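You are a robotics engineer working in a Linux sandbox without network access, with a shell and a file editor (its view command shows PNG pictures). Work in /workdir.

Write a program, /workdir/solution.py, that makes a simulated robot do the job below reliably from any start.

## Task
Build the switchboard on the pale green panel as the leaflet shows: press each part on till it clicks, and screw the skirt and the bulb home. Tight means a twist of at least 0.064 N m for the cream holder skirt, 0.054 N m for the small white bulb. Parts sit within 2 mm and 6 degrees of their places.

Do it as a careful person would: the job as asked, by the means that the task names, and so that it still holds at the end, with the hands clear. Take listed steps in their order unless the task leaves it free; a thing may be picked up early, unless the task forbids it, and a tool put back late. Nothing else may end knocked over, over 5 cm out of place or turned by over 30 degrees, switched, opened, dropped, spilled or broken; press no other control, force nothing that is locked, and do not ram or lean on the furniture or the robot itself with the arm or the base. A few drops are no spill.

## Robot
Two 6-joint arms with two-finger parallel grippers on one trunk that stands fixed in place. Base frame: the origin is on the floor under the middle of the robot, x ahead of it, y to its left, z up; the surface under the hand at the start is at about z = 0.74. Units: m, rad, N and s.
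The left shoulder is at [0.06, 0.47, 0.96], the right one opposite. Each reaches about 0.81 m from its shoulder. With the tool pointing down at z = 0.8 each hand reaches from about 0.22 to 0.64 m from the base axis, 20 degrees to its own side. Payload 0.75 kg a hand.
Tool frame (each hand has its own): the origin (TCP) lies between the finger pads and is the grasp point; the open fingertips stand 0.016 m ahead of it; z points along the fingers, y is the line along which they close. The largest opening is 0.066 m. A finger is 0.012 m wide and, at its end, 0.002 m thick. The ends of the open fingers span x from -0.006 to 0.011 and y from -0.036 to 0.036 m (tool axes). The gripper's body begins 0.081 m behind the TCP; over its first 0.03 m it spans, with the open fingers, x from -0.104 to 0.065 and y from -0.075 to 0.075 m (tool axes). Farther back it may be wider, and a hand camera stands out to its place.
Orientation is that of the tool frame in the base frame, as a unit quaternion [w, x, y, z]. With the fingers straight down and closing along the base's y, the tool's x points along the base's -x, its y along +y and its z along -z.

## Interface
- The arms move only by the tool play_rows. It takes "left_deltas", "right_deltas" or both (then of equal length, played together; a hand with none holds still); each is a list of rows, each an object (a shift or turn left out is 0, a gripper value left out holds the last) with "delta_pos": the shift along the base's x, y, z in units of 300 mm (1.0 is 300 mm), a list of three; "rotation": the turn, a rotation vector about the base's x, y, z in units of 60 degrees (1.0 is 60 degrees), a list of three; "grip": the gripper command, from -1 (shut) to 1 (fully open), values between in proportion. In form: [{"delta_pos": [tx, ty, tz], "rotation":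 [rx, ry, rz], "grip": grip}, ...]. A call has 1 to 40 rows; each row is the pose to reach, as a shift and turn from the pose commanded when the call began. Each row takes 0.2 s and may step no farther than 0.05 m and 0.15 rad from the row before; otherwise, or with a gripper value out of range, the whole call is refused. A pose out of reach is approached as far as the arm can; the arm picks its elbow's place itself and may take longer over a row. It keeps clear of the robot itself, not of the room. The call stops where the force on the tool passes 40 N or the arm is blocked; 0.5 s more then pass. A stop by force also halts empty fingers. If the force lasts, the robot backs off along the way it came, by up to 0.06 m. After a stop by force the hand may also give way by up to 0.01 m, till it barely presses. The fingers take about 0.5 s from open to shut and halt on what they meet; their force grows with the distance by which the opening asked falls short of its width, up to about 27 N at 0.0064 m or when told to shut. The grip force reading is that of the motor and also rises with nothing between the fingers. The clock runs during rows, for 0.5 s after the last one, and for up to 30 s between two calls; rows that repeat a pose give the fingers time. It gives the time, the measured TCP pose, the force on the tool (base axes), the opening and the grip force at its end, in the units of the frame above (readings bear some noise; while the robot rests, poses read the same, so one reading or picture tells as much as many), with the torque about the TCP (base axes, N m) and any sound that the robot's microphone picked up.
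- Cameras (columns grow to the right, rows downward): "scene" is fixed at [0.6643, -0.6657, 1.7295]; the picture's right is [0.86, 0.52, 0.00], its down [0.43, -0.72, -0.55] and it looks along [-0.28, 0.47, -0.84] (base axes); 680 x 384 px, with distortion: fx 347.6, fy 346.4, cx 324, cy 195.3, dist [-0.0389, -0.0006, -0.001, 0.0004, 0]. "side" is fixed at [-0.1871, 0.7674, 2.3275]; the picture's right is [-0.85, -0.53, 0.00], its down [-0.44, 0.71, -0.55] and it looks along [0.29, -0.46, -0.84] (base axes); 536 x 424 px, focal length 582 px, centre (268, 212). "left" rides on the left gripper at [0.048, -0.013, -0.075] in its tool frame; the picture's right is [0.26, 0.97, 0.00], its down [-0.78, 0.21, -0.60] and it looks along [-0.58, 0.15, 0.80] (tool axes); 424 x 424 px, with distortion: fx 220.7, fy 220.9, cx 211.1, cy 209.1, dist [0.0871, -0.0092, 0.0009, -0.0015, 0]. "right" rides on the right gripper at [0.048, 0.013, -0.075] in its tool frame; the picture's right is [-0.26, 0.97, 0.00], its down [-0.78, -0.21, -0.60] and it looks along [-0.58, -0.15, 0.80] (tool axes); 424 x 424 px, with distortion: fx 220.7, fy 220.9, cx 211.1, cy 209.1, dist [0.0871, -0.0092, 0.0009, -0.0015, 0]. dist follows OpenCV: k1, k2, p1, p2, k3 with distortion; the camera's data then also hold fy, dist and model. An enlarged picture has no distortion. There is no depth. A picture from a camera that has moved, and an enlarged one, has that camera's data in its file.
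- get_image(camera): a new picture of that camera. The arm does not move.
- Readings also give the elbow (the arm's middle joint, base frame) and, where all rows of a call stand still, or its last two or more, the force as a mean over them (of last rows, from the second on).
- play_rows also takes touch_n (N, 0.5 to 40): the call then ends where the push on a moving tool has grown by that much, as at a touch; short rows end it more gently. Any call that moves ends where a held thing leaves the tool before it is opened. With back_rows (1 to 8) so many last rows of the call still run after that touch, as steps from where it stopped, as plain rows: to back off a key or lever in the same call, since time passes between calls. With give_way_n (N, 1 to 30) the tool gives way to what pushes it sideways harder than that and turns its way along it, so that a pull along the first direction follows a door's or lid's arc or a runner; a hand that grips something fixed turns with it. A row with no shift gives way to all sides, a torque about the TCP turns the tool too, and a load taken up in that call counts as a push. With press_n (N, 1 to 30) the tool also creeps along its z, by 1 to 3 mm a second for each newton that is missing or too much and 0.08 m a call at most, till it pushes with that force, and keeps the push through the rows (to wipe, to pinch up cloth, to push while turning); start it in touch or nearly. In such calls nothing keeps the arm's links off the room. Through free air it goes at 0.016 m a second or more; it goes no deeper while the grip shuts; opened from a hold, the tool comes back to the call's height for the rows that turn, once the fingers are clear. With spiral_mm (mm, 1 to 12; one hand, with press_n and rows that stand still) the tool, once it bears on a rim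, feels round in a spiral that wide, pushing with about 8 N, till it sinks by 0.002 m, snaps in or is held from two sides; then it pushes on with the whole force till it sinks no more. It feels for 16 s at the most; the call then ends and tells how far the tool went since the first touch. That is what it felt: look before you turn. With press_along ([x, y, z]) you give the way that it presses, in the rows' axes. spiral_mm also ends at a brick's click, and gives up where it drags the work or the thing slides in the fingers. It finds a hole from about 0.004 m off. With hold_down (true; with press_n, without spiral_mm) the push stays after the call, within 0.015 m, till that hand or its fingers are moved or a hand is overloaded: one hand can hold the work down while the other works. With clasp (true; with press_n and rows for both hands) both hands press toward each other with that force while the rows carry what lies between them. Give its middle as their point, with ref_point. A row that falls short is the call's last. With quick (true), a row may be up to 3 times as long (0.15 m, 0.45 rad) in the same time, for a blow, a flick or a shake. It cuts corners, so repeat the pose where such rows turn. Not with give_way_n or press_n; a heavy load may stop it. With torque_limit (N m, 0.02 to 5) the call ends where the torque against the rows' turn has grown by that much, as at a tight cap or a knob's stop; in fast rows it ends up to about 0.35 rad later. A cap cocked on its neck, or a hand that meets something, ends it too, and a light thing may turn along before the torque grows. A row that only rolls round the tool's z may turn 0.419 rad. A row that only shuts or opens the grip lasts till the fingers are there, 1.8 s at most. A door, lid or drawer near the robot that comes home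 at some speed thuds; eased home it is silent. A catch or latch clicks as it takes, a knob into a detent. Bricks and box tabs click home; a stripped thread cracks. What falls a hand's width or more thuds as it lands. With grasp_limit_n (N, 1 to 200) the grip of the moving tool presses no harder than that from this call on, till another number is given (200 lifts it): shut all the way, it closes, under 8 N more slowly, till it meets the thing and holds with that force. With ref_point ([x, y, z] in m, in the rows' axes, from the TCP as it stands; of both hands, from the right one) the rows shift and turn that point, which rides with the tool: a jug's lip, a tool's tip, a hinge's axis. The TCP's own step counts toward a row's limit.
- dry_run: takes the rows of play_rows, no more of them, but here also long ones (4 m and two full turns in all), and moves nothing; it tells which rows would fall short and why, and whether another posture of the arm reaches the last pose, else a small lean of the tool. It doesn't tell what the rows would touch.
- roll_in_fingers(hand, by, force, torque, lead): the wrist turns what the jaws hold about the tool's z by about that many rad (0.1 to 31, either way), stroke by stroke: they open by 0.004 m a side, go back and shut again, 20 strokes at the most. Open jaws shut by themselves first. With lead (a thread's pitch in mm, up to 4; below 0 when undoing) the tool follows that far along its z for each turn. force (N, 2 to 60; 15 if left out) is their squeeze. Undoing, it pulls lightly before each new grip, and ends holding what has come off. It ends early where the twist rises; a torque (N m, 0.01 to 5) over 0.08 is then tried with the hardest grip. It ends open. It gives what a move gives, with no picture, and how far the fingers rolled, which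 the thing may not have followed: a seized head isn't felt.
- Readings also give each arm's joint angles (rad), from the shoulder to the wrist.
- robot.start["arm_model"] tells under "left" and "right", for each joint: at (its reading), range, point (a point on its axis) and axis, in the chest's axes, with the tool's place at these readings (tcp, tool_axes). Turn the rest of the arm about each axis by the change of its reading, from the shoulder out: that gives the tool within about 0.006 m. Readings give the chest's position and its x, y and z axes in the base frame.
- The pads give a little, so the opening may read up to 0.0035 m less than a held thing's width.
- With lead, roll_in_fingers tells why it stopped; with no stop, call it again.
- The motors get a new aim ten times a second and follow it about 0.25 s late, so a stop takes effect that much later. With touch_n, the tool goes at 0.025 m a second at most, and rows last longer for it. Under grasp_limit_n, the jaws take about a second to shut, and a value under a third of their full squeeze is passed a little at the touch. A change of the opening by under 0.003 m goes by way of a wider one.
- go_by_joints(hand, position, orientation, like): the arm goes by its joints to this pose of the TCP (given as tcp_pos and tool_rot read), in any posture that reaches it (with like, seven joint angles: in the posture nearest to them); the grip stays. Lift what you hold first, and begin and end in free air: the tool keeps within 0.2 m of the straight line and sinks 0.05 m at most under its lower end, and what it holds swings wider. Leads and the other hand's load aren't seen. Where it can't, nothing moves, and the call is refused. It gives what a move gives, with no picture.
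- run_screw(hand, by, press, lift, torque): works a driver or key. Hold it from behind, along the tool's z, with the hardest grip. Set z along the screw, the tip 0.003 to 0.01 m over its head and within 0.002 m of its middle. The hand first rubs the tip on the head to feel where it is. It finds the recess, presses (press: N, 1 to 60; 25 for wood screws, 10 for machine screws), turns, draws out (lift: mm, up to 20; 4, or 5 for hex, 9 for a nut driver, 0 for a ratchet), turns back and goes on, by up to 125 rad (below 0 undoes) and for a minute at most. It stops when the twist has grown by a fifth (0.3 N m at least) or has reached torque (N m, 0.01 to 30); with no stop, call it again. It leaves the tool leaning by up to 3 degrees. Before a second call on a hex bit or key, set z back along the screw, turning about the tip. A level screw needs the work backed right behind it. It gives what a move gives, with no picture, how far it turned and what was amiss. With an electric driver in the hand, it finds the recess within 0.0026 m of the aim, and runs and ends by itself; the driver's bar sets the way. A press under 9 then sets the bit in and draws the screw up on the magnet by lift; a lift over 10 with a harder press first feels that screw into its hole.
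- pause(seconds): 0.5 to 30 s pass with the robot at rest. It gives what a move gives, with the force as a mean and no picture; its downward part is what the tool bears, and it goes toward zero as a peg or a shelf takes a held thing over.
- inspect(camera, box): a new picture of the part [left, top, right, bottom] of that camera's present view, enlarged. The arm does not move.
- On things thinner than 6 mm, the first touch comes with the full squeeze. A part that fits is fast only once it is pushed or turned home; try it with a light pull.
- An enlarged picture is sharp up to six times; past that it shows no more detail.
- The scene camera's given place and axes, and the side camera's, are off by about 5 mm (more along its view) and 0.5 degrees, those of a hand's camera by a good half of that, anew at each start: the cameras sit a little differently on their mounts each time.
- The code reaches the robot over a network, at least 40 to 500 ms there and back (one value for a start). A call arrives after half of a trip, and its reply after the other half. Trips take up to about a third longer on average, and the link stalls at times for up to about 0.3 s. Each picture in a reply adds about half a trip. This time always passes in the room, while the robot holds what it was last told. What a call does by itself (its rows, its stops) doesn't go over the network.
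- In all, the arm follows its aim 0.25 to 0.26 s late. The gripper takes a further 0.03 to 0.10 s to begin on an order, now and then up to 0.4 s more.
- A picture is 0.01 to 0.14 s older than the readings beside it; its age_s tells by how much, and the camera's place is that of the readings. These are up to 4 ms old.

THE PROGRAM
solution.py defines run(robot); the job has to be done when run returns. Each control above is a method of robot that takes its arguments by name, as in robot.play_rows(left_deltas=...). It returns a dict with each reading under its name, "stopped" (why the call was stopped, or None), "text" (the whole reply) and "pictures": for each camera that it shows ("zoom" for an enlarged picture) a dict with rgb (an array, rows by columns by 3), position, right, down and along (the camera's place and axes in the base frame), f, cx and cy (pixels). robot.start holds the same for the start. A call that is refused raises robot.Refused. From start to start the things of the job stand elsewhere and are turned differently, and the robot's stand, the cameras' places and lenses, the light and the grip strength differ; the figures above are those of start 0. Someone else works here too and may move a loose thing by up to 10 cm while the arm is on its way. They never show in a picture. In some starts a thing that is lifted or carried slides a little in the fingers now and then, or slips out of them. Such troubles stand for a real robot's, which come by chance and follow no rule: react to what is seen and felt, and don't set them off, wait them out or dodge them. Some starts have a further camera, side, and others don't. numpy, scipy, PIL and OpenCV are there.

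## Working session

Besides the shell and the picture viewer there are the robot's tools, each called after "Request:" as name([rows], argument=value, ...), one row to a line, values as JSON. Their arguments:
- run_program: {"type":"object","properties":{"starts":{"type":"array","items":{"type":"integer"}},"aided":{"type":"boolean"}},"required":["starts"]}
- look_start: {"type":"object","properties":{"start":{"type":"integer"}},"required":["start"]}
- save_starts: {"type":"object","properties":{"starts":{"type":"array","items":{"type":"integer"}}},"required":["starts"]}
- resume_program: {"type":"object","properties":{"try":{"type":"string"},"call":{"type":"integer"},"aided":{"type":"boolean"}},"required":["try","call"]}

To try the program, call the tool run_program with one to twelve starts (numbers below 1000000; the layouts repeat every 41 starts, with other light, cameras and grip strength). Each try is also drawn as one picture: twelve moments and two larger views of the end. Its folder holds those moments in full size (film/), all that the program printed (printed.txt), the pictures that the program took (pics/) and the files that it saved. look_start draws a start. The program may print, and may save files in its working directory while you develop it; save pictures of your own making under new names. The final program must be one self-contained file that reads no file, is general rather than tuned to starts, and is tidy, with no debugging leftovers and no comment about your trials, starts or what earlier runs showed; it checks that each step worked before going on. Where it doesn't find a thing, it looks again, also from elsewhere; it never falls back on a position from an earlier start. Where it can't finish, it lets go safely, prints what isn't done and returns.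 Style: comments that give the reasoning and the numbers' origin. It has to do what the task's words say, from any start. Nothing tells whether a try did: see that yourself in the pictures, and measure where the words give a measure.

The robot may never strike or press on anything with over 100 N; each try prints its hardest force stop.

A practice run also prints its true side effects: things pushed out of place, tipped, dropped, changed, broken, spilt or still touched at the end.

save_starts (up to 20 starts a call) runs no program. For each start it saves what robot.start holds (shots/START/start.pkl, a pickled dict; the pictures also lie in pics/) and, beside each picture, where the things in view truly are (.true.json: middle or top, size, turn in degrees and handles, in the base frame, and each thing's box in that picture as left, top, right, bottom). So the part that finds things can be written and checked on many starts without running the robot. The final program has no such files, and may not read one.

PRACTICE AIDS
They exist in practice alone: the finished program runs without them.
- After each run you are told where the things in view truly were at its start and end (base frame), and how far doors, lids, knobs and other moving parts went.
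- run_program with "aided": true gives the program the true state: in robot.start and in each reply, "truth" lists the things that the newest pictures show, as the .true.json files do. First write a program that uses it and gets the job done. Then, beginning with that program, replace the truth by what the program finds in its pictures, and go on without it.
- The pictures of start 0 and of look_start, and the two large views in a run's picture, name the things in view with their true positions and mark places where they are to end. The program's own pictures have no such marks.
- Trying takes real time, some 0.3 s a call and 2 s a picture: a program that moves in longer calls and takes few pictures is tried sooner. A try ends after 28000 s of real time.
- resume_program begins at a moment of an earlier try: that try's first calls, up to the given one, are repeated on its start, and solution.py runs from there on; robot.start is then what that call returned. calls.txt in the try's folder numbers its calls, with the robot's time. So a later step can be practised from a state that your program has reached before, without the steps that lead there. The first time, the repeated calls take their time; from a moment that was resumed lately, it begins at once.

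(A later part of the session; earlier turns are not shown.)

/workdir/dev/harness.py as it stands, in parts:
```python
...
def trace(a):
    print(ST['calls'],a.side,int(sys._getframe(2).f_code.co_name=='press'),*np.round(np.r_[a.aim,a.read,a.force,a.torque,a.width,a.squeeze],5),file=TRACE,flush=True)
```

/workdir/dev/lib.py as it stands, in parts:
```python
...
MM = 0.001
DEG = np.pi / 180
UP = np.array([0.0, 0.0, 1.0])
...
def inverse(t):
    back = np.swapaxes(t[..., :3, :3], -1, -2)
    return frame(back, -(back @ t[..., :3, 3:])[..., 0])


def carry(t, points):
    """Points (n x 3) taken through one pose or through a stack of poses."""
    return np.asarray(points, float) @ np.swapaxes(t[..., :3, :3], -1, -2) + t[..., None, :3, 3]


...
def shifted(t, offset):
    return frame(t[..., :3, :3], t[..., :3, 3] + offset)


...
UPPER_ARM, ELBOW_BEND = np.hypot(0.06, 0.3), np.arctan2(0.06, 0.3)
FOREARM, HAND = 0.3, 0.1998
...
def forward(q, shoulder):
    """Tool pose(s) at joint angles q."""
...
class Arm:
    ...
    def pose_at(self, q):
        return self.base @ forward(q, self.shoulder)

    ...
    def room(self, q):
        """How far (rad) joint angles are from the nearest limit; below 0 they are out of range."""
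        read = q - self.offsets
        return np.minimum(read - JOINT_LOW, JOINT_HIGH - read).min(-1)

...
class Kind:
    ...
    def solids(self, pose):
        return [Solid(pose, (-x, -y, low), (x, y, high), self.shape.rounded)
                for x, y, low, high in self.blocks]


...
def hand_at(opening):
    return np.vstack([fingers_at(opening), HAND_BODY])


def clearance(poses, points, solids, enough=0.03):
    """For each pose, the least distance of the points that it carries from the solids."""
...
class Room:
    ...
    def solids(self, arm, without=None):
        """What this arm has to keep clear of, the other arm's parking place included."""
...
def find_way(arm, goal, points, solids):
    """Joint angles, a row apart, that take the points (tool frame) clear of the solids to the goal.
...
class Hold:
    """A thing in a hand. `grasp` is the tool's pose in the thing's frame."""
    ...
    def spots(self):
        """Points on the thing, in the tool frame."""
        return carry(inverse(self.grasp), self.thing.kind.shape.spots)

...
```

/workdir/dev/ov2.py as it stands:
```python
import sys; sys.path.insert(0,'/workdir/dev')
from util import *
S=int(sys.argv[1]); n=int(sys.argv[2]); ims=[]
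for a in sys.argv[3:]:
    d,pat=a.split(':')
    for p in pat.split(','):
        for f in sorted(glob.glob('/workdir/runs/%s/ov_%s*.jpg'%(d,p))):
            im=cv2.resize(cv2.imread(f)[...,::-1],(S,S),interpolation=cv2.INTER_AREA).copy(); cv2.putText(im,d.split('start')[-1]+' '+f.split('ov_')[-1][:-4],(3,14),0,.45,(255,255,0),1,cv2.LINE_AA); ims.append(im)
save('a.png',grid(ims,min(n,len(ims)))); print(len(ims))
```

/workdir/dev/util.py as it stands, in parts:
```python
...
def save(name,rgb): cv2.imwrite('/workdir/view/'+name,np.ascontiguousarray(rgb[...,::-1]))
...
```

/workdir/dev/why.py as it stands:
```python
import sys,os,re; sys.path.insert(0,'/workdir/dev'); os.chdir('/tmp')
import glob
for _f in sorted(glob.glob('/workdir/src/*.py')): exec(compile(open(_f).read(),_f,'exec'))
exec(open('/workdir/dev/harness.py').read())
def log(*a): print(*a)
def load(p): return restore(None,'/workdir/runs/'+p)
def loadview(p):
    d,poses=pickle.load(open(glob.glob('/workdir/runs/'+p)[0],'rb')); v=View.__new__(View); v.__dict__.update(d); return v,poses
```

```bash
cd /workdir && awk '/===== 9 /{p=1} p' runs/027_start16/log.txt | cut -c1-200 | head -70; grep -n "panel share\|again" runs/027_start16/log.txt | cut -c1-120 | head -70
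```

```text
===== 9 ('bush', 'bush 2')
    097_see bush 0 q0.82 (565 304)
    098_see
  plan left total 0.6  pinch [ 0.  0. 14.] lean 0 in part 0 w 14 open 25
    099_lying share 0.81 [-0.87  0.55  0.42]
  at [-0.46  0.45 -0.14] [-5.7  2.1  4.6]
  shut 12.7
    100_held share 0.58 w 12.7 [ 0.72  1.61 -0.5 ] [ 0.57 -0.91  0.01]
    101_held share 0.67 w 12.7 [0.01 0.2  0.07] [-0.1  -0.12 -0.  ]
    102_panel share 0.77 [ 0.18 -0.12 -0.14] [ 0.01 -0.   -0.11]
     near [-1.03  0.56 12.25] [-0.45  0.25  0.14] [-2.7  2.2  3.7] 12.7 []
    103_held share 0.67 w 12.7 [ 0.07  0.01 -0.05] [-0.07  0.3   0.  ]
    104_panel share 0.78 [ 0.09 -0.08 -0.03] [ 0.08  0.   -0.11]
     step [ 0.33 -0.76 10.59] [-0.08  0.28  0.16] [ 2.3 -4.4  5.6] 12.7 []
     step [ 0.44 -0.63  7.81] [-0.05  0.12  0.17] [ 2.9 -4.4  5.5] 12.7 []
     mouth [ 0.21 -0.3   7.51] [-0.14  0.19  0.17] [ 5.1 -8.5  0. ] 12.7 []
     in0 [-0.2  -0.75  4.82] [-0.2   0.1  -0.14] [ 3.  -6.1  5.8] 12.7 []
     in0 [0.68 0.63 2.21] [-0.22  0.26  0.29] [0.1 0.  6.3] 12.7 []
  !! call 410 fetch>press_on>press ['heard: snap']
     F3 [ 0.32 -0.23 -0.89] [-0.16  0.01 -0.09] [0.3 1.3 4.5]
     relaxed [1.16 0.38 1.31] [-0.04  0.13  0.14] [ 4.7 -6.7  2.8] 12.7 []
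    105_panel share 0.77 [ 0.04 -0.02 -0.14] [0.06 0.08 0.15]
    106_seated share 0.67 [0.1  0.28 0.09] [ 0.22 -0.11  0.02]
== state 10 call 414 t 724 real 879
===== 10 ('regulator', 'regulator')
    107_see regulator 0 q0.78 (599 -286)
    108_see
  plan right total 1.1  pinch [ 0.    0.   13.25] lean 0 in part 0 w 46 open 57
    109_lying share 0.84 [ 0.84 -0.52 -0.04]
  at [0.27 0.35 0.06] [-5.5 -1.7  3.9]
  shut 45.0
    110_held share 0.80 w 45.0 [0.41 1.18 0.2 ] [ 0.15 -0.3   0.12]
    wide 0.62 -> 0.62
    111_held share 0.62 w 45.0 [-0.11 -0.11  0.67] [-0.04  0.06  0.15]
    112_panel share 0.20 [0.1  0.35 0.01] [-0.29 -0.08  0.46]
  TROUBLE Trouble the seat is not to be made out fetch>press_on>line_up>see_both>see_panel
    113_held share 0.66 w 45.0 [-0.06  0.02 -0.06] [-0.02  0.05  0.03]
    114_held share 0.61 w 45.0 [ 0.01 -0.03  0.09] [-0.02 -0.04 -0.05]
    115_panel share 0.23 [-1.81  0.14  0.42] [ 0.26 -0.05  0.41]
  TROUBLE Trouble the seat is not to be made out fetch>press_on>line_up>see_both>see_panel
    116_held share 0.62 w 45.0 [-0.05  0.   -0.03] [-0.01  0.04 -0.  ]
    117_held share 0.57 w 45.0 [ 0.01  0.01 -0.21] [ 0.01  0.57 -0.08]
    118_panel share 0.15 [-4.06  1.16 -0.53] [-0.2   0.29 -0.8 ]
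  TROUBLE Trouble the seat is not to be made out fetch>press_on>line_up>see_both>see_panel
    119_held share 0.62 w 45.0 [ 0.07  0.09 -0.05] [ 0.2  -0.6  -0.08]
  place: direct inf via 6.7 (6.7) drop 0 [ 0.41 -0.25  0.75] up 1.0
    120_held share 0.66 w 45.0 [ 0.    0.03 -0.36] [-0.31  0.11  0.  ]
  down [ 0.78 -0.4   0.35] [4.5 2.4 7.9]
    121_see regulator 0 q0.79 (408 -247); skirt 0 q0.45 (388 -300)
    122_see
  plan right total 0.7  pinch [ 0.    0.   13.25] lean 0 in part 0 w 46 open 57
    123_lying share 0.76 [ 0.04 -0.24  0.03]
  at [ 0.21 -0.26  0.7 ] [3.3 0.  5.6]
  shut 45.1
    124_held share 0.68 w 45.1 [1.31 0.96 0.27] [-0.02 -0.04 -0.06]
    125_held share 0.63 w 45.1 [ 0.05 -0.11  0.7 ] [ 0.18 -0.12  0.17]
    126_panel share 0.22 [-3.22  0.38  0.33] [0.34 0.07 0.23]
  TROUBLE Trouble the seat is not to be made out fetch>press_on>line_up>see_both>see_panel
    127_held share 0.64 w 45.1 [-0.03  0.02 -0.06] [ 0.02 -0.05  0.01]
    128_held share 0.61 w 45.1 [ 0.04 -0.02  0.09] [-0.01 -0.07  0.03]
    129_panel share 0.23 [-2.38  0.26  0.84] [ 0.36 -0.04  0.31]
  TROUBLE Trouble the seat is not to be made out fetch>press_on>line_up>see_both>see_panel
    130_held share 0.61 w 45.1 [-0.05  0.   -0.08] [-0.03  0.08 -0.04]
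    131_held share 0.61 w 45.1 [0.04 0.01 0.04] [-0.    0.02 -0.01]
    132_panel share 0.25 [-1.91  0.46  1.19] [0.18 0.02 0.23]
  TROUBLE Trouble the seat is not to be made out fetch>press_on>line_up>see_both>see_panel
STEP FAILED the seat is not to be made out
  place: direct inf via 6.7 (6.7) drop 0 [ 0.42 -0.22  0.75] up 1.0
  down [ 0.85  0.47 -0.41] [-5.2 -4.8  5.1]
== state 11 call 475 t 834 real 1000
25:    012_panel share 0.55 [ 0.04 -0.05 -0.69] [-0.22  0.27  0.17]
28:    014_panel share 0.53 [-0.18 -0.28 -0.89] [-0.12  0.14  0.2 ]
36:    015_panel share 0.64 [-0.51 -0.03 -1.18] [-0.45  0.04  0.07]
48:    022_panel share 0.62 [-0.41  0.54 -0.48] [-0.06 -0.07  0.09]
51:    024_panel share 0.61 [-0.24  0.48 -0.42] [ 0.14 -0.1   0.08]
60:    025_panel share 0.62 [-0.52  0.72 -0.45] [ 0.16 -0.1   0.1 ]
72:    032_panel share 0.71 [-0.59  0.5  -0.24] [0.17 0.15 0.15]
75:    034_panel share 0.72 [-0.47  0.54 -0.3 ] [ 0.3  -0.01  0.04]
85:    035_panel share 0.66 [-0.49  0.28 -0.23] [ 0.27 -0.13  0.02]
98:    042_panel share 0.71 [-0.31  0.01 -0.46] [ 0.16 -0.12 -0.16]
101:    044_panel share 0.68 [-0.34 -0.12 -0.69] [ 0.17 -0.17 -0.12]
114:    045_panel share 0.67 [-0.06  0.3  -0.62] [ 0.13 -0.16 -0.09]
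126:    052_panel share 0.66 [-0.53  0.76 -0.28] [-0.52  0.1   0.29]
129:    054_panel share 0.68 [-0.33  0.77 -0.51] [-0.45  0.03  0.13]
143:    055_panel share 0.69 [-0.51  0.33 -0.47] [-0.   -0.15 -0.13]
155:    062_panel share 0.53 [ 0.25 -0.14 -1.07] [-0.32  0.06  0.14]
158:    064_panel share 0.48 [ 0.4  -0.24 -1.02] [-0.22  0.07  0.2 ]
169:    065_panel share 0.55 [ 0.14 -0.51 -1.74] [-0.58  0.05 -0.13]
181:    072_panel share 0.64 [ 0.12  0.85 -0.04] [-0.14 -0.03 -0.08]
184:    074_panel share 0.66 [ 0.2   0.78 -0.3 ] [-0.26 -0.03 -0.12]
194:    075_panel share 0.66 [ 0.09  0.46 -0.45] [0.06 0.19 0.04]
206:    082_panel share 0.66 [-0.55 -0.18 -0.41] [ 0.25 -0.02 -0.24]
209:    084_panel share 0.65 [-0.69 -0.08 -0.37] [ 0.25 -0.09 -0.25]
218:    085_panel share 0.64 [-0.48 -0.46 -0.65] [ 0.12 -0.15 -0.  ]
230:    092_panel share 0.74 [ 0.37 -0.38 -0.33] [ 0.13 -0.06 -0.18]
233:    094_panel share 0.74 [ 0.27 -0.36 -0.06] [ 0.05 -0.04 -0.22]
242:    095_panel share 0.74 [-0.16 -0.13 -0.48] [ 0.14 -0.02  0.02]
254:    102_panel share 0.77 [ 0.18 -0.12 -0.14] [ 0.01 -0.   -0.11]
257:    104_panel share 0.78 [ 0.09 -0.08 -0.03] [ 0.08  0.   -0.11]
266:    105_panel share 0.77 [ 0.04 -0.02 -0.14] [0.06 0.08 0.15]
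279:    112_panel share 0.20 [0.1  0.35 0.01] [-0.29 -0.08  0.46]
283:    115_panel share 0.23 [-1.81  0.14  0.42] [ 0.26 -0.05  0.41]
287:    118_panel share 0.15 [-4.06  1.16 -0.53] [-0.2   0.29 -0.8 ]
301:    126_panel share 0.22 [-3.22  0.38  0.33] [0.34 0.07 0.23]
305:    129_panel share 0.23 [-2.38  0.26  0.84] [ 0.36 -0.04  0.31]
309:    132_panel share 0.25 [-1.91  0.46  1.19] [0.18 0.02 0.23]
339:    147_panel share 0.11 [1.54 4.56 1.7 ] [ 0.25  0.15 -0.25]
344:    150_panel share 0.09 [1.44 4.53 0.68] [ 0.1   0.09 -0.4 ]
348:    153_panel share 0.08 [ 2.18  4.48 -0.14] [ 0.04  0.02 -0.37]
362:    161_panel share 0.12 [2.38 4.92 2.02] [ 0.3   0.08 -0.17]
367:    164_panel share 0.08 [-1.73  4.03  0.69] [ 0.14  0.01 -0.07]
371:    167_panel share 0.09 [-1.37  4.    0.43] [ 0.14  0.05 -0.25]
390:    177_panel share 0.16 [-4.15 -4.1  -0.72] [ 0.02 -0.23 -3.42]
394:    180_panel share 0.16 [-1.34 -1.56 -0.91] [ 0.07 -0.14 -1.93]
398:    183_panel share 0.13 [-0.78 -3.98 -0.47] [ 0.03 -0.09 -2.02]
412:    191_panel share 0.15 [-4.15 -3.85 -0.5 ] [ 0.02 -0.21 -3.3 ]
416:    194_panel share 0.16 [-1.72 -1.64 -0.37] [-0.03  0.02 -2.01]
420:    197_panel share 0.16 [-3.61 -3.72 -0.42] [ 0.01 -0.17 -3.14]
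```

View /workdir/runs/027_start16/film.png

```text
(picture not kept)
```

```bash
cd /workdir && python3 dev/ov2.py 400 4 027_start16:105,107,109,110,112,121,126,147; sed -n 408,432p runs/027_start16/calls.txt | cut -c1-160
```

```text
8
408 717.9 s play_rows
409 719.0 s play_rows
410 720.0 s play_rows
411 721.0 s play_rows
412 722.4 s play_rows
413 724.2 s play_rows
414 724.5 s inspect
415 730.1 s play_rows
416 733.5 s play_rows
417 733.8 s inspect
418 737.0 s play_rows
419 737.3 s inspect
420 743.5 s play_rows
421 743.8 s inspect
422 745.4 s play_rows
423 747.0 s play_rows
424 748.1 s play_rows
425 749.5 s play_rows
426 751.0 s play_rows
427 751.3 s inspect
428 759.4 s play_rows
429 759.6 s inspect
430 762.8 s play_rows
431 763.1 s inspect
432 764.8 s play_rows
```

View /workdir/view/a.png

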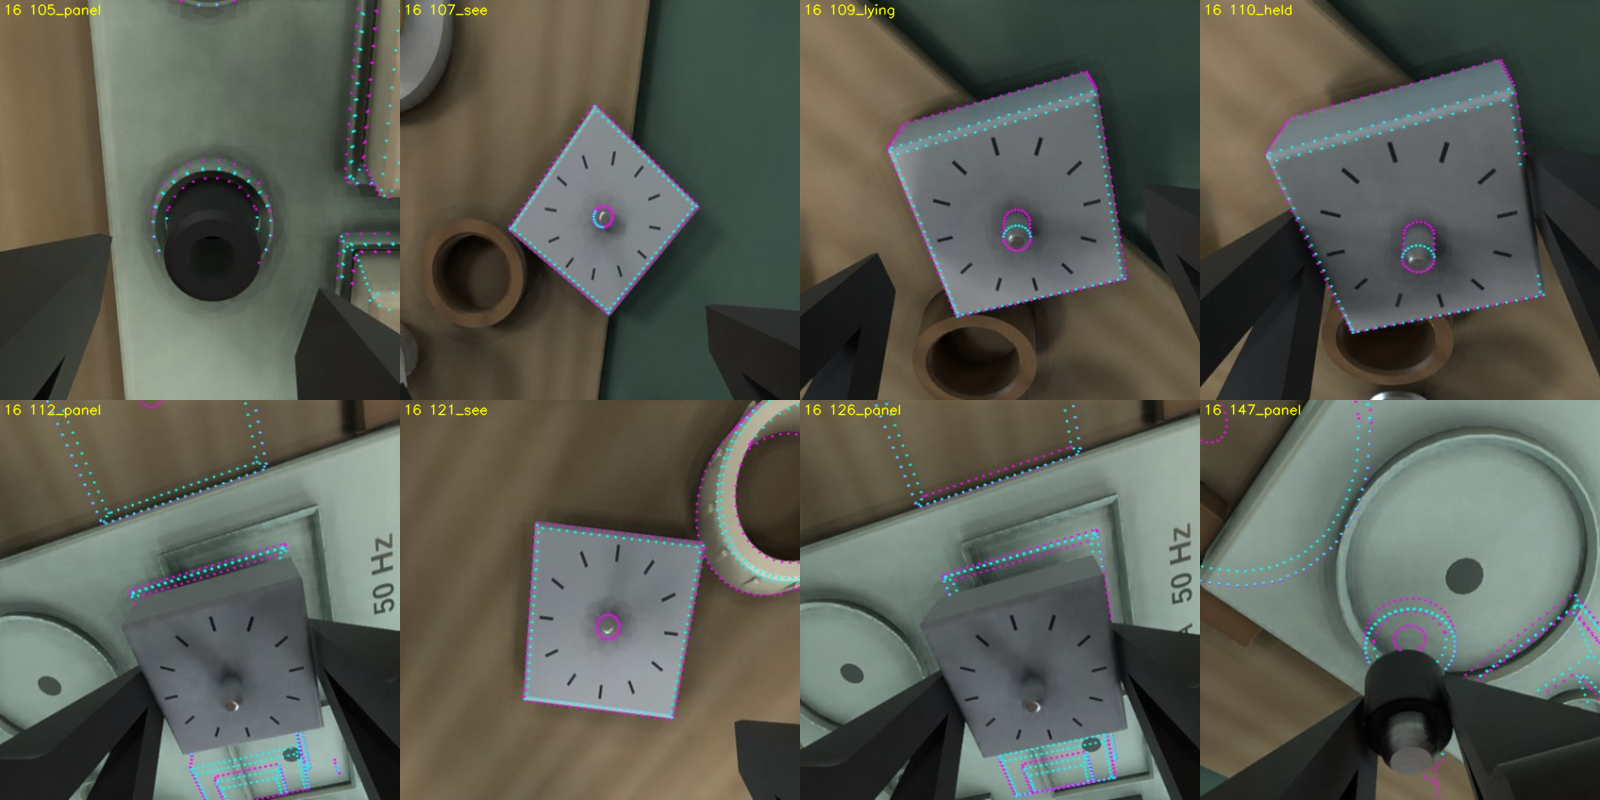

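```bash
cd /workdir && grep -E "^(42[4-9]|43[0-2]) " runs/027_start16/trace.txt | cut -c1-230; cat > /tmp/w16.py <<'E'
exec(open('/workdir/dev/why.py').read())
job=load('027_start16/state_10.pkl')
T={int(l.split()[0]):np.array(l.split()[3:],float) for l in open('/workdir/runs/027_start16/trace.txt')}
arm=job.arms[0]; print(arm.name)
for t in job.room.things: print(t.name,t.middle*1e3,t.seated)
a,b=T[426][6:12]+arm.offsets,T[428][6:12]+arm.offsets
arm.read=T[426][6:12]
reg=[t for t in job.room.things if t.name=='regulator'][0]
grasp=inverse(shifted(reg.pose,25*MM*UP))@arm.pose
hold=Hold(arm,reg,grasp,.046)
pts=np.vstack([hand_at(.045),hold.spots[::2]])
way=find_way(arm,b,pts,job.room.solids(arm,reg))
print(len(way))
for q in way[::2]:
    P=arm.pose_at(q); print(q,P[:3,3]*1e3,'low %.0f'%(carry(P,pts)[:,2].min()*1e3),'clr %.0f'%(clearance(P,pts,job.room.solids(arm,reg))[0]*1e3))
E
python3 /tmp/w16.py; cat runs/027_start16/printed.txt | tail -5
```

```text
424 -1 0 0.31563 0.99813 0.89074 0.01992 1.26137 2.52116 0.31431 1.00801 0.89 0.02372 1.26742 2.5123 -5.5 -1.7 3.9 0.03 0.3 0.0 0.0569 0.1
425 -1 0 0.31563 0.99813 0.89074 0.01992 1.26137 2.52116 0.3148 1.00945 0.88853 0.02141 1.26902 2.52068 -11.7 -4.4 5.5 0.19 -0.22 0.0 0.045 26.9
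426 -1 0 0.31468 0.94607 0.87116 0.02002 1.31702 2.52496 0.31742 0.99694 0.88115 0.02191 1.31124 2.52111 7.4 3.2 -8.7 0.13 -0.36 0.02 0.045 26.8
428 -1 0 0.87739 0.82814 1.05909 0.01566 1.24423 -0.6422 0.87683 0.87988 1.05824 0.01408 1.2462 -0.63507 14.6 16.3 -6.3 -0.04 0.15 -0.04 0.045 26.8
430 -1 0 0.87568 0.82279 1.04304 0.01439 1.27347 -0.63465 0.87762 0.87466 1.05372 0.0139 1.27207 -0.63681 -1.2 -0.7 -7.9 0.29 -0.13 -0.05 0.045 27.5
432 -1 0 0.8716 0.81132 1.06241 0.02179 1.24155 -0.64861 0.87432 0.86175 1.06452 0.02055 1.24328 -0.64252 12.4 15.1 -4.5 -0.2 0.0 -0.01 0.045 27.7
right
cover [ 531.82 -416.27  755.93] False
holder [ 516.36 -234.35  768.55] False
bulb [ 517.72 -344.55  790.86] False
outlet base [ 415.48 -469.81  755.87] False
skirt [ 397.73 -359.63  761.52] False
regulator [ 599.65 -287.01  767.7 ] False
knob [ 309.29 -383.13  754.31] False
lens [386.1  361.23 756.72] False
lamp body [528.28 336.73 761.64] False
breaker [488.79  75.94 784.5 ] True
white base [488.85  27.94 772.75] True
brown base [488.9  -16.06 772.75] True
white carrier [488.85  27.94 784.  ] True
brown carrier [488.9  -16.06 784.  ] True
switch [410.78  79.84 775.  ] True
switch [410.83  41.84 775.  ] True
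switch [410.88   3.84 775.  ] True
bush [365.8   60.78 771.5 ] True
bush [365.85  20.78 771.5 ] True
35
[0.33 0.95 0.89 0.   1.29 2.48] [ 601.48 -285.97  808.44] low 792 clr 30
[0.36 0.94 0.9  0.   1.29 2.3 ] [ 593.74 -268.85  807.81] low 791 clr 30
[0.39 0.94 0.91 0.   1.28 2.11] [ 585.44 -252.05  807.18] low 791 clr 30
[0.43 0.93 0.92 0.   1.28 1.92] [ 576.61 -235.58  806.56] low 790 clr 20
[0.46 0.93 0.93 0.   1.27 1.74] [ 567.25 -219.46  805.94] low 790 clr 13
[ 0.49  0.92  0.94 -0.    1.27  1.55] [ 557.38 -203.7   805.33] low 789 clr 11
[ 0.53  0.92  0.95 -0.    1.27  1.37] [ 547.   -188.34  804.71] low 789 clr 14
[ 0.56  0.92  0.96 -0.    1.26  1.18] [ 536.14 -173.37  804.11] low 788 clr 22
[ 0.59  0.91  0.97 -0.    1.26  1.  ] [ 524.81 -158.81  803.5 ] low 787 clr 21
[ 0.62  0.91  0.98 -0.    1.25  0.81] [ 513.03 -144.69  802.91] low 787 clr 20
[ 0.66  0.9   0.99 -0.    1.25  0.62] [ 500.81 -131.02  802.31] low 786 clr 19
[ 0.69  0.9   1.   -0.    1.25  0.44] [ 488.18 -117.8   801.72] low 786 clr 18
[ 0.72  0.89  1.01 -0.    1.24  0.25] [ 475.14 -105.06  801.14] low 785 clr 18
[ 0.76  0.89  1.02 -0.    1.24  0.07] [461.71 -92.8  800.55] low 784 clr 17
[ 0.79  0.89  1.03 -0.    1.24 -0.12] [447.92 -81.04 799.98] low 784 clr 17
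[ 0.82  0.88  1.04 -0.01  1.23 -0.3 ] [433.78 -69.78 799.4 ] low 783 clr 16
[ 0.85  0.88  1.05 -0.01  1.23 -0.49] [419.31 -59.04 798.84] low 783 clr 15
[ 0.89  0.87  1.06 -0.01  1.22 -0.67] [404.53 -48.84 798.27] low 782 clr 15
FAILED [10, 11, 14] Trouble(Trouble('the seat is not to be made out'))
```

```bash
cd /workdir && ls runs/027_start16/film; python3 - <<'E'
import cv2,glob,numpy as np
f=sorted(glob.glob('/workdir/runs/027_start16/film/*'))
ims=[cv2.imread(x) for x in f]
print([i.shape for i in ims])
a=[cv2.resize(ims[k][70:340,170:520],None,fx=2.2,fy=2.2,interpolation=cv2.INTER_CUBIC) for k in (8,10)]
cv2.imwrite('/workdir/view/a.png',np.hstack(a))
E
grep -n "_see " runs/027_start16/log.txt | tail -12 | cut -c1-250
```

```text
00_0s.png
01_49s.png
02_82s.png
03_132s.png
04_187s.png
05_291s.png
06_365s.png
07_506s.png
08_696s.png
09_914s.png
10_1021s.png
11_1157s.png
[(400, 640, 3), (400, 640, 3), (400, 640, 3), (400, 640, 3), (400, 640, 3), (400, 640, 3), (400, 640, 3), (400, 640, 3), (400, 640, 3), (400, 640, 3), (400, 640, 3), (400, 640, 3)]
246:    097_see bush 0 q0.82 (565 304)
270:    107_see regulator 0 q0.78 (599 -286)
293:    121_see regulator 0 q0.79 (408 -247); skirt 0 q0.45 (388 -300)
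316:    133_see 
318:    135_see lamp body 0 q0.53 (514 398)
320:    137_see lamp body 0 q0.83 (514 399)
331:    142_see lamp body 0 q0.61 (265 -49)
354:    156_see lamp body 0 q0.80 (266 -103)
378:    168_see holder 0 q0.37 (492 -175); bulb 0 q0.49 (508 -283)
380:    170_see regulator 0 q0.67 (418 -222); holder 0 q0.63 (492 -175); bulb 0 q0.72 (508 -283); cover 0 q0.51 (523 -355)
382:    172_see holder 0 q0.84 (491 -174)
404:    186_see holder 0 q0.86 (277 -52)
```

View /workdir/view/a.png

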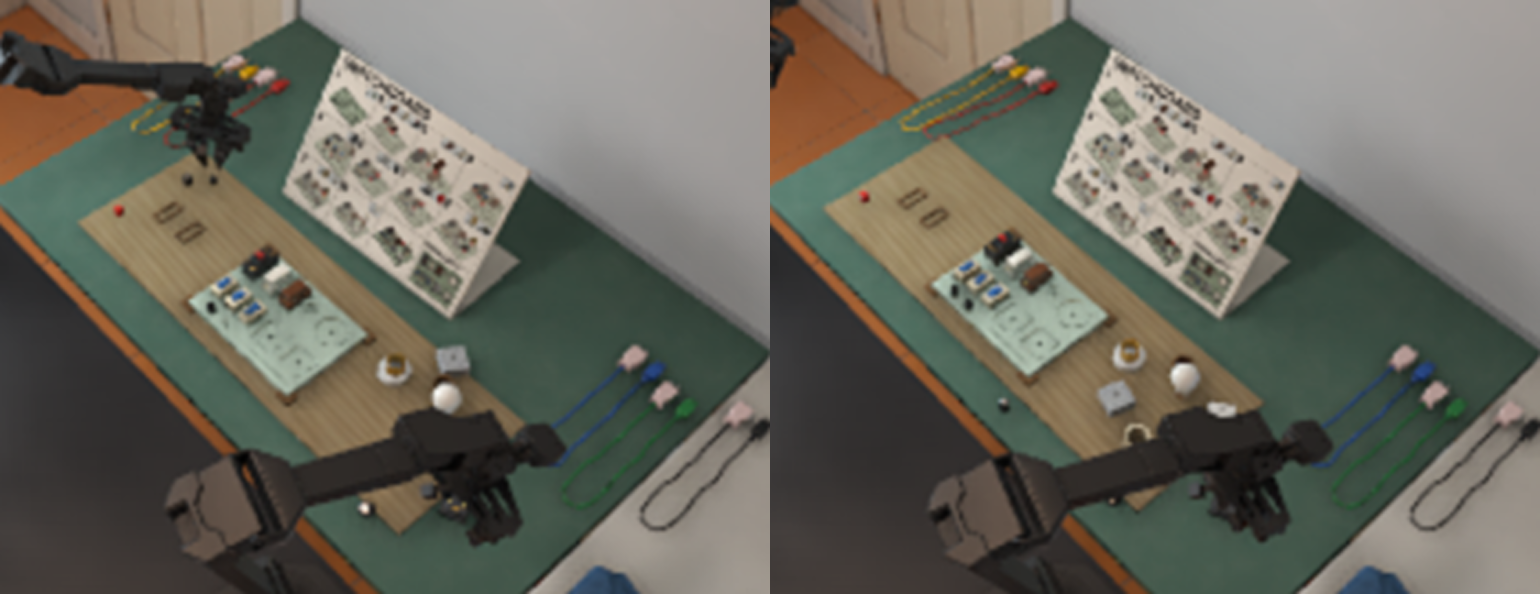

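```bash
cd /workdir && cat > /tmp/w16.py <<'E'
exec(open('/workdir/dev/why.py').read())
job=load('027_start16/state_10.pkl')
T={int(l.split()[0]):np.array(l.split()[3:],float) for l in open('/workdir/runs/027_start16/trace.txt')}
arm=job.arms[0]; print(arm.lag/DEG, job.arms[1].lag/DEG, arm.offsets/DEG)
for c in range(415,433):
    if c in T: print(c,(T[c][6:12]-T[c][:6])/DEG, arm.pose_at(T[c][6:12]+arm.offsets)[:3,3]*1e3, T[c][:6])
E
python3 /tmp/w16.py
cat > /tmp/lift.py <<'E'
import glob,numpy as np
exec(open('/workdir/dev/why.py').read())
for d in sorted(glob.glob('/workdir/runs/027_start*')):
    job=load(d.split('runs/')[1]+'/state_00.pkl'); A={a.side:a for a in job.arms}
    R=[np.array(l.split(),float) for l in open(d+'/trace.txt')]
    out=[]
    for a,b,c in zip(R,R[1:],R[2:]):
        if a[-1]<2 and b[-1]>15 and c[-1]>15 and a[1]==c[1] and c[0]-b[0]==1:
            arm=A[int(b[1])]; dz=(arm.pose_at(c[9:15]+arm.offsets)-arm.pose_at(b[9:15]+arm.offsets))[2,3]*1e3
            out.append('%s%.0f'%('RL'[int(b[1]>0)],dz))
    print(d[-8:],' '.join(out))
E
python3 /tmp/lift.py
```

```text
[[-0.28  0.25  0.   -0.01 -0.04 -0.36]
 [-0.    1.44  0.5   0.21  0.24 -0.2 ]] [[-0.2   0.51 -0.35 -0.01  0.24 -0.22]
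 [ 0.08  2.92  0.15  0.21  0.52 -0.06]] [ 0.63 -0.41  0.24 -1.15 -1.27 -2.27]
415 [-0.18  1.33 -0.24 -0.04 -0.09  0.55] [ 301.73 -388.5  1006.58] [ 0.31 -0.38  2.12  0.04  1.36  0.03]
416 [-0.01  0.38  0.49 -0.44  0.34  0.11] [ 591.32 -324.43  869.31] [0.18 0.8  0.95 0.25 1.4  1.41]
418 [-0.14  0.53 -0.17  0.26  0.47  0.14] [ 588.73 -277.71  856.19] [ 0.47  0.81  1.03 -0.37  1.28  0.95]
420 [ 0.26  0.57  0.52 -0.42 -0.07  0.12] [ 597.46 -287.79  802.49] [0.31 0.95 0.89 0.02 1.31 2.52]
422 [ 0.1   0.51  0.48  0.05  0.29 -0.09] [ 598.77 -288.52  792.15] [0.31 0.97 0.88 0.03 1.29 2.52]
423 [-0.17  0.57 -0.3   0.25  0.48 -0.44] [ 599.3  -288.4   777.98] [0.32 0.99 0.9  0.02 1.26 2.52]
424 [-0.08  0.57 -0.04  0.22  0.35 -0.51] [ 599.01 -288.4   774.37] [0.32 1.   0.89 0.02 1.26 2.52]
425 [-0.05  0.65 -0.13  0.09  0.44 -0.03] [ 598.92 -288.6   773.97] [0.32 1.   0.89 0.02 1.26 2.52]
426 [ 0.16  2.91  0.57  0.11 -0.33 -0.22] [ 594.61 -288.37  783.26] [0.31 0.95 0.87 0.02 1.32 2.52]
428 [-0.03  2.96 -0.05 -0.09  0.11  0.41] [404.53 -48.84 798.27] [ 0.88  0.83  1.06  0.02  1.24 -0.64]
430 [ 0.11  2.97  0.61 -0.03 -0.08 -0.12] [402.37 -50.88 802.5 ] [ 0.88  0.82  1.04  0.01  1.27 -0.63]
432 [ 0.16  2.89  0.12 -0.07  0.1   0.35] [405.6  -47.76 806.41] [ 0.87  0.81  1.06  0.02  1.24 -0.65]
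7_start0 L25 R11 L20 R19 L21 R25 L24 R25 L18 R22 R25 R19 R25 R18 L28 L25 R28 L22 R20 R19 R-17 L27 R23 R-17 R25 R25 R19 R24 R-20 R26 R20
_start12 L23 L25 L26 L25 L27 L12 L19 L26 L23 L24 R24 L23 R21 R27 L23 L-23 R18 R24 R23 R27 R-17 R18 R24
_start13 R12 R18 L24 R26 L21 R26 R27 R22 L26 R23 R21 L21 L25 L22 R25 R20 L28 R26 R26 R-19 L23 R24 R-18 R27 R22 R23 R23 R-18 R25
_start16 L15 L22 L21 L22 L28 L26 L27 L24 L26 L22 L23 R9 R24 L23 R23 R24 R21 R25
_start17 L21 L23 L24 L21 R13 R27 L18 L23 L20 R24 R21 R26 R27 R22 L26 R23 R23 R-19 L24 L-16 R-20 R25 R25 R20 R27 R-18 R25
_start18 L18 L22 L21 R12 L25 R24 L23 R25 L22 R24 L21 R24 R26 L20 R25 R25 L29 R30 L24 L22 R21 R23 R-20 L26 R23 R-19 R-25 R22 R25 R24 R25 R-18 R19
_start19 R8 L22 R20 R21 L25 R23 L26 R27 L23 L27 L22 L25 L26 R23 L24 R26 R29 R-19 R22 R-20 R22 R21 R25 R26 R-17 R19
7_start2 R8 R21 R20 L21 R25 L23 R26 L25 R27 L25 R26 R23 R26 L26 R26 R27 R24 L26 R25 L22 R26 R21 R-18 L27 R21 R-22 R29 R27 R24 R23 R-17 R22
_start25 L24 L18 L17 L25 L22 L30 L24 L24 L25 L24 R21 L26 R23 L23 L-20 R25 R25 R-19 L29 L-17 R22 R21 R23 R26 R26 R-18 L27
7_start3 L17 R12 L25 R26 L24 R27 L24 R23 L26 R25 R27 L25 L25 L23 L23 R23 R20 L22 R29 R26 R-20 R22 R-19 R26 R26 R25 R25 R-17 R22
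7_start6 L20 L23 L19 L21 L23 L22 L24 L24 L22 L25 L22 R19 R26 L28 R25 R23 R-18 L29 L-17 R23 R28 R24 R26 R24 R-21 R21
7_start8 L21 L19 L23 L22 R22 L27 L23 L-10 L-1 L19 R17 L24 L21
```

```bash
cd /workdir && cat > /tmp/lag.py <<'E'
import glob,numpy as np,cv2
exec(open('/workdir/dev/why.py').read())
rows=[]
for k,d in enumerate(sorted(glob.glob('/workdir/runs/027_start*'))):
    R=np.array([l.split() for l in open(d+'/trace.txt')],float)
    for r in R:
        if r[2]: continue
        q=r[9:15]; lag=(q-r[3:9])/DEG
        e=UPPER_ARM*np.sin(q[1]+ELBOW_BEND); w=e+FOREARM*np.sin(q[1]+q[2]); P=forward(q,np.zeros(3)); h=np.cos(q[0])*P[0,3]+np.sin(q[0])*P[1,3]
        rows.append((k,r[1],e,w,h,P[2,3],*lag))
rows=np.array(rows); np.save('/tmp/lag.npy',rows)
im=np.full((800,1500,3),255,np.uint8)
cols=np.random.default_rng(1).integers(0,220,(24,3))
for j,(col,sc,o) in enumerate(((7,150,650),(8,250,500))):
  for r in rows:
    m=(r[2]+r[3]+r[4])/3 if j==0 else (r[3]+r[4])/2-r[2]
    cv2.circle(im,(int(j*750+50+m*1100),int(o-r[col]*sc)),1,cols[int(r[0]*2+(r[1]>0))].tolist(),-1)
  for y in np.arange(-1,4.1,.5): cv2.line(im,(j*750+50,int(o-y*sc)),(j*750+740,int(o-y*sc)),(200,200,200)); cv2.putText(im,'%.1f'%y,(j*750+5,int(o-y*sc)),0,.4,(0,0,0))
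  for x in np.arange(0,.61,.1): cv2.putText(im,'%.1f'%x,(int(j*750+50+x*1100),790),0,.4,(0,0,0))
cv2.imwrite('/workdir/view/a.png',im)
E
python3 /tmp/lag.py
```

```text
(no output)
```

View /workdir/view/a.png

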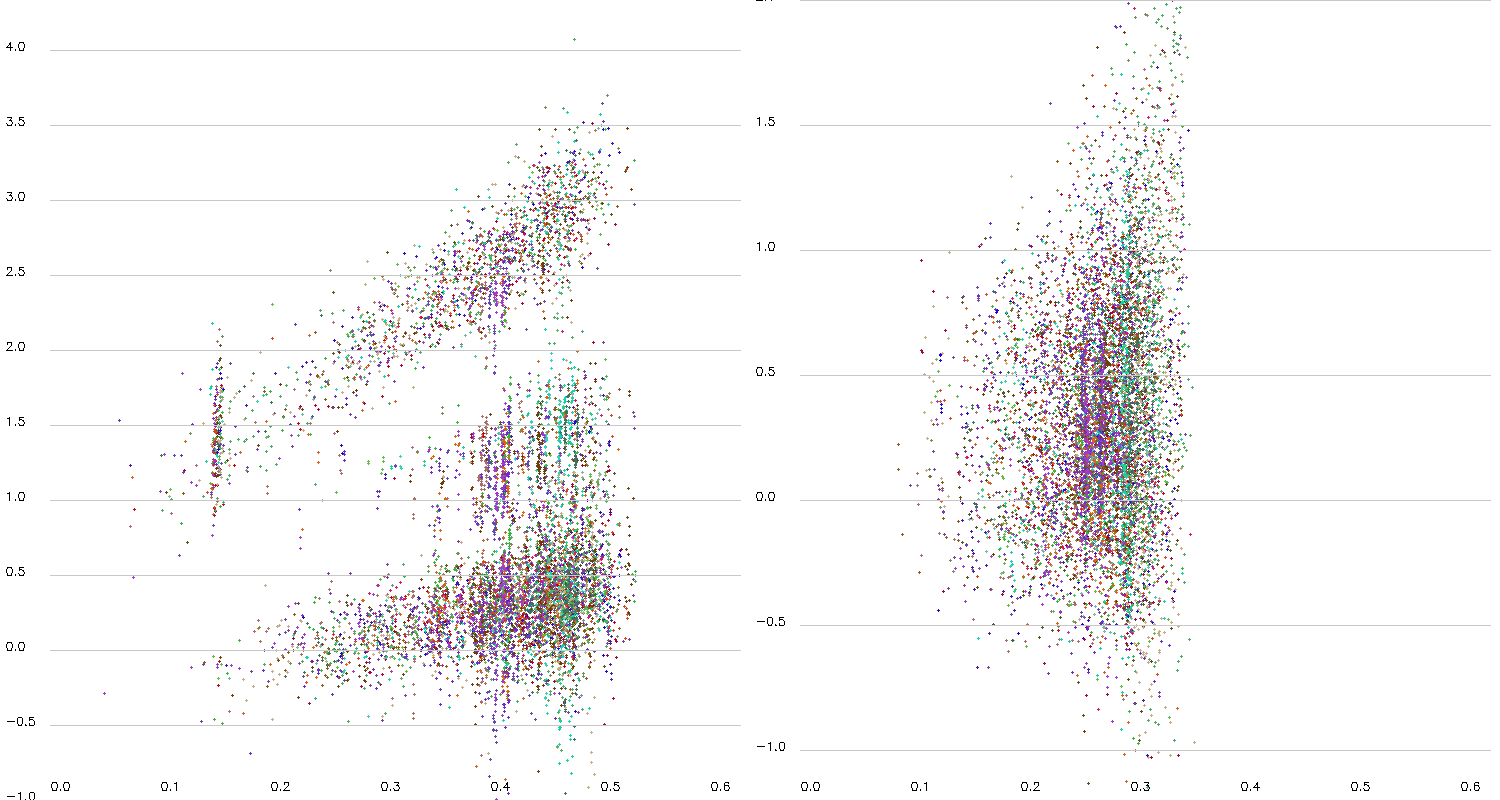

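```bash
cd /workdir && cat > /tmp/lag2.py <<'E'
import numpy as np
np.set_printoptions(precision=2,suppress=True)
R=np.load('/tmp/lag.npy'); m=R[:,2:5].mean(1); y=R[:,7]
for name,sel in (('back',(y>0.1+4.8*m)&(y<1.4+5*m)),('fwd',np.abs(y-(-.35+1.65*m))<.45)):
    for nm,X in (('ewh',np.c_[np.ones(len(R)),R[:,2:5]]),('m',np.c_[np.ones(len(R)),m]),('w',np.c_[np.ones(len(R)),R[:,3]]),('h',np.c_[np.ones(len(R)),R[:,4]])):
        c=np.linalg.lstsq(X[sel],y[sel],rcond=None)[0]; r=y-X@c
        print(name,nm,sel.sum(),c,'rms %.3f'%r[sel].std(), 'per arm',np.array([r[sel&(R[:,0]==k)&(R[:,1]==s)].mean() for k in range(12) for s in(-1,1)]).std().round(3))
E
python3 /tmp/lag2.py; grep -n "lag" src/*.py | grep -v "^src/b_arm" ; grep -n "TABLE_CORNERS\|room.panel\b" src/f_find.py src/g_plan.py src/c_panel.py; cat src/f_fit.py src/c_panel.py
```

```text
back ewh 2024 [0.58 1.39 2.31 1.15] rms 0.229 per arm 0.092
back m 2024 [0.63 4.85] rms 0.229 per arm 0.09
back w 2024 [0.27 4.74] rms 0.235 per arm 0.096
back h 2024 [0.36 4.35] rms 0.275 per arm 0.092
fwd ewh 4857 [-0.43  0.61  1.1   0.1 ] rms 0.193 per arm 0.053
fwd m 4857 [-0.39  1.68] rms 0.194 per arm 0.055
fwd w 4857 [-0.49  1.6 ] rms 0.193 per arm 0.053
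fwd h 4857 [-0.27  1.13] rms 0.200 per arm 0.059
src/j_hands.py:155:        give, lag, start, snaps = arm.give(arm.q), arm.lag_after(SINKING), arm.pose, arm.snaps
src/j_hands.py:162:            if arm.play([arm.joints_for(shifted(start, -sunk * UP)) - arm.offsets - lag + force * give]):
src/f_find.py:33:    local = carry(inverse(room.panel), ground)[:, :2]
src/f_find.py:34:    known = ((local > TABLE_CORNERS[0]) & (local < TABLE_CORNERS[1])).all(1)
src/f_find.py:162:        for tip in turn(20 * DEG * spin(2, np.arange(4) * np.pi / 2)[:, 0] @ room.panel[:3, :3].T):
src/g_plan.py:151:    spots = carry(room.panel, local)
src/g_plan.py:157:    good = (np.ptp(rim, axis=1) < 1 * MM) & (free > 10 * MM) & (spots[:, 2] < room.panel[2, 3] - 5 * MM)
# ---------------------------------------------------------------------------------------------
# Fitting a shape to the edges in pictures
# ---------------------------------------------------------------------------------------------

def slopes(view):
    """The picture's structure tensor, on a scale that gives dark things their contrast too."""
    if not hasattr(view, "tensor"):
        light = cv2.GaussianBlur(np.log(view.rgb.astype(np.float32) + 14), (0, 0), 1.1)
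        gx, gy = (cv2.Sobel(light, -1, k, 1 - k) / 8 for k in (1, 0))
        view.tensor = np.dstack([(gx * gx).mean(2), (gx * gy).mean(2), (gy * gy).mean(2)])
    return view.tensor


def match_edges(shape, pose, view, blur, screens):
    """Compare the shape's outline with the picture, looking some `blur` metres to each side.

    Gives for each sample that should show: its point, the direction in which it can be told
    to move, how far the picture's edge lies that way, its weight, and how well it is found.
    """
    ids, marks = shape.outline(carry(inverse(pose), view.eye[None])[0])
    points, ways = carry(pose, shape.edge_points[ids]), shape.edge_ways[ids] @ pose[:3, :3].T
    pixels, depth = view.project(points)
    keep = view.contains(pixels, 4) & ~hidden(points, view.eye, screens)
    if keep.sum() < 6:
        return None
    points, ways, pixels, depth = points[keep], ways[keep], pixels[keep], depth[keep]
    across = np.cross(unit(points - view.eye), ways)
    weights = marks[keep] * shape.edge_lengths[ids[keep]] * np.linalg.norm(across, axis=1)
    across = unit(across)
    run = unit(view.project(points + 1e-4 * ways)[0] - pixels)
    normal = np.c_[-run[:, 1], run[:, 0]]
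    scale = ((view.project(points + 1e-4 * across)[0] - pixels) * normal).sum(1) / 1e-4
    normal, scale = normal * np.sign(scale)[:, None], np.maximum(np.abs(scale), 1)
    width = np.maximum(blur * scale, 0.8)[:, None]
    reach = int(min(2.6 * np.median(width), 60)) + 2
    steps = np.arange(-reach, reach + 1)
    line = (pixels[:, None] + steps[:, None] * normal[:, None]).astype(np.float32)
    xx, xy, yy = np.moveaxis(cv2.remap(slopes(view), line, None, cv2.INTER_LINEAR), -1, 0)
    nx, ny = normal[:, :1], normal[:, 1:]
    power = np.maximum(xx * nx * nx + 2 * xy * nx * ny + yy * ny * ny, 1e-10)
    slope = np.sqrt(power)
    before, here, after = slope[:, :-2], slope[:, 1:-1], slope[:, 2:]
    offsets = steps[1:-1] + 0.5 * (before - after) / np.minimum(before - 2 * here + after, -1e-6)
    # An edge counts by its slope (0.015 a pixel is thrice the grain) and if it runs the right way.
    strength = ((here >= before) & (here > after)) * here ** 2 / (here ** 2 + 0.015 ** 2)
    strength *= np.minimum(power / (xx + yy + 1e-10), 1)[:, 1:-1] ** 5
    belief = strength * np.exp(-0.5 * (offsets / width) ** 2)
    found = belief.max(1)
    belief *= strength * np.sqrt(here)
    shifts = (belief * offsets).sum(1) / (belief.sum(1) + 1e-9) / scale
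    return points, across, shifts, weights, found


def fit(shape, pose, views, doubt, screens=None, blurs=(2.0, 1.5, 1.0, 0.7, 0.5, 0.35, 0.3), prior=None):
    """Move a shape onto the edges in the views; gives its pose and the share of edges found.

    `doubt` is the 6 x 6 covariance (shift of the middle, turn) of the prior pose, which is the
    starting pose unless given. `screens` holds, for each view, the faces that hide things.
    """
    prior = pose if prior is None else prior
    screens = screens or [view.screens for view in views]
    stiffness, share = np.linalg.inv(doubt), 0.0
    # Each camera's own place is uncertain too, so each view may see the shape a little shifted.
    for view in views:
        view.shift = np.zeros(3)
    for blur in np.array(blurs) * MM:
        middle = carry(pose, shape.middle[None])[0]
        astray = np.r_[middle - carry(prior, shape.middle[None])[0],
                       turn_vector(pose[:3, :3] @ prior[:3, :3].T)]
        matrix, pull, seen, due, terms = stiffness.copy(), -stiffness @ astray, 0.0, 1e-9, []
        for view, screen in zip(views, screens):
            matched = match_edges(shape, shifted(pose, view.shift), view, blur, screen)
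            if matched is None:
                continue
            points, across, shifts, weights, found = matched
            seen, due = seen + weights @ found, due + weights.sum()
            rows = np.c_[across, np.cross(points - view.shift - middle, across)]
            # Each 8 mm of edge counts as one measurement, good to about the blur.
            weighted = rows.T * weights * found / (8 * MM) / (0.2 * MM + 0.6 * blur) ** 2
            own, own_pull = weighted @ rows, weighted @ (shifts + across @ view.shift)
            give = np.linalg.inv(own[:3, :3] + np.eye(3) / view.doubt ** 2)
            matrix += own - own[:, :3] @ give @ own[:3]
            pull += own_pull - own[:, :3] @ give @ own_pull[:3]
            terms.append((view, give @ own_pull[:3], give @ own[:3]))
        step = np.linalg.solve(matrix, pull)
        for view, shift, slope in terms:
            view.shift = shift - slope @ step
        rotation = turn(step[3:])
        pose, share = frame(rotation, middle + step[:3] - rotation @ middle) @ pose, seen / due
    return pose, share
# ---------------------------------------------------------------------------------------------
# The panel, and the calibration of the arms on it
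# ---------------------------------------------------------------------------------------------

# Panel frame: origin on the top face at the first switch's seat, x away from the robot, y to
# its left. Each seat has a dark dot in its middle; their places come from a bundle adjustment
# of close pictures.
SEATS = {"switch 1": (0, 0), "switch 2": (0, -38), "switch 3": (0, -76), "regulator": (-6, -129),
         "outlet base": (-6, -198), "bush 1": (-45, -19), "bush 2": (-45, -59),
         "breaker": (78, -4), "white base": (78, -52), "brown base": (78, -96),
         "lamp body": (85, -131), "holder": (78, -190)}
DOTS = np.array([(x, y, 0) for x, y in SEATS.values()]) * MM
TABLE_Z, BOARD_Z, PANEL_Z = 0.740, 0.749, 0.763


def find_dots(view):
    """Sub-pixel middles of the dark, elliptic spots that lie on pale green."""
    rgb = view.rgb.astype(np.float32)
    green = cv2.GaussianBlur(rgb[..., 1], (0, 0), 0.6)
    around = cv2.morphologyEx(green, cv2.MORPH_CLOSE, np.ones((31, 31), np.uint8))
    dark = (green < 0.62 * around).astype(np.uint8)
    count, labels, stats, _ = cv2.connectedComponentsWithStats(dark, connectivity=4)
    found = []
    for k in range(1, count):
        x, y, w, h, area = stats[k]
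        if not 10 <= area <= 800 or not view.contains(np.array([[x, y], [x + w, y + h]]), 3).all():
            continue
        window = np.s_[y - 3:y + h + 3, x - 3:x + w + 3]
        spot = (labels[window] == k).astype(np.uint8)
        spread = np.linalg.eigvalsh(np.cov(np.nonzero(spot)) + np.eye(2) / 12)
        if area < 0.93 * 4 * np.pi * np.sqrt(spread.prod()) or spread[1] > 7 * spread[0]:
            continue
        grown = cv2.dilate(spot, np.ones((3, 3), np.uint8))
        ring = cv2.dilate(grown, np.ones((3, 3), np.uint8)) > grown
        red_ring, green_ring, _ = rgb[window][ring].mean(0)
        bright, deep = 0.9 * np.median(green[window][ring]), 1.1 * np.median(green[window][spot > 0])
        if green_ring < 0.97 * red_ring or bright <= deep:
            continue
        weight = np.clip((bright - green[window]) / (bright - deep), 0, 1) * grown
        rows, columns = np.mgrid[window]
        found.append(np.array([(columns * weight).sum(), (rows * weight).sum()]) / weight.sum())
    return np.array(found).reshape(-1, 2)


def match_dots(view):
    """Which dots the view shows, and at which pixels; None for fewer than six."""
    pixels = find_dots(view)
    if len(pixels) < 6:
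        return None
    # An uncalibrated camera sees the panel's plane shifted and a little skewed: try each pair
    # of a spot and a dot as the anchor, then let an affine map take up the skew.
    seen, best = view.on_level(pixels, PANEL_Z)[:, :2], None
    padded = np.c_[seen, np.ones(len(seen))]
    for spot, dot, yaw in itertools.product(seen, DOTS[:, :2], (0, -0.15, 0.15)):
        guess = (seen - spot) @ spin(2, yaw)[:2, :2] + dot
        for tolerance in (9 * MM, 8 * MM, 4 * MM, 2.5 * MM):
            distance = np.linalg.norm(guess[:, None] - DOTS[:, :2], axis=2)
            near, ids = distance.min(1) < tolerance, distance.argmin(1)
            if near.sum() < 5:
                break
            affine = np.linalg.lstsq(padded[near], DOTS[ids[near], :2], rcond=None)[0]
            guess = padded @ affine
        else:
            plain = np.abs(np.linalg.svd(affine[:2])[1] - 1).max() < 0.2
            if plain and len(set(ids[near])) == near.sum() > (len(best[0]) if best else 5):
                best = ids[near], pixels[near]
    return best


def calibrate(sightings):
    """Fit the arms' errors and the panel's pose to sightings (arm, view, dot ids, pixels).

    Joint offsets, the camera's seat on the hand and a small tilt of each arm's foot explain
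    the pictures to about 0.3 mm. Gives the panel's pose and the misfit that remains.
    """
    arms = list({id(s[0]): s[0] for s in sightings}.values())
    origin = np.mean([(v.on_level(px, PANEL_Z) - DOTS[ids]).mean(0) for _, v, ids, px in sightings], 0)
    # Expected sizes of the errors, from the robot's description: joints, mount, foot.
    scale = np.r_[[0.035] * 6, [0.003] * 3, [0.005] * 3, [0.01] * 2, [0.002] * 3]

    def apply(x):
        for arm, errors in zip(arms, x[3:].reshape(len(arms), -1) * scale):
            arm.offsets = errors[:6]
            arm.mount = frame(turn(errors[9:12]), errors[6:9]) @ arm.given_mount
            tilt = turn([*errors[12:14], 0])
            arm.base = frame(tilt, arm.shoulder - tilt @ arm.shoulder + errors[14:])
        return frame(spin(2, 0.1 * x[2]), origin + [0.05 * x[0], 0.05 * x[1], 0])

    def misfit(x):
        dots, parts = carry(apply(x), DOTS), []
        for arm, view, ids, pixels in sightings:
            view.tool = arm.pose_at(view.read + arm.offsets)
            view.pose = view.tool @ arm.mount
            projected, depth = view.project(dots[ids])
            parts.append(((projected - pixels) * depth[:, None] / view.f).ravel())
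        return np.concatenate(parts)

    fit = least_squares(lambda x: np.r_[misfit(x) / (0.5 * MM), x],
                        np.zeros(3 + len(arms) * len(scale)), loss="soft_l1", f_scale=2)
    return apply(fit.x), 1.5 * np.median(np.abs(misfit(fit.x)))
```

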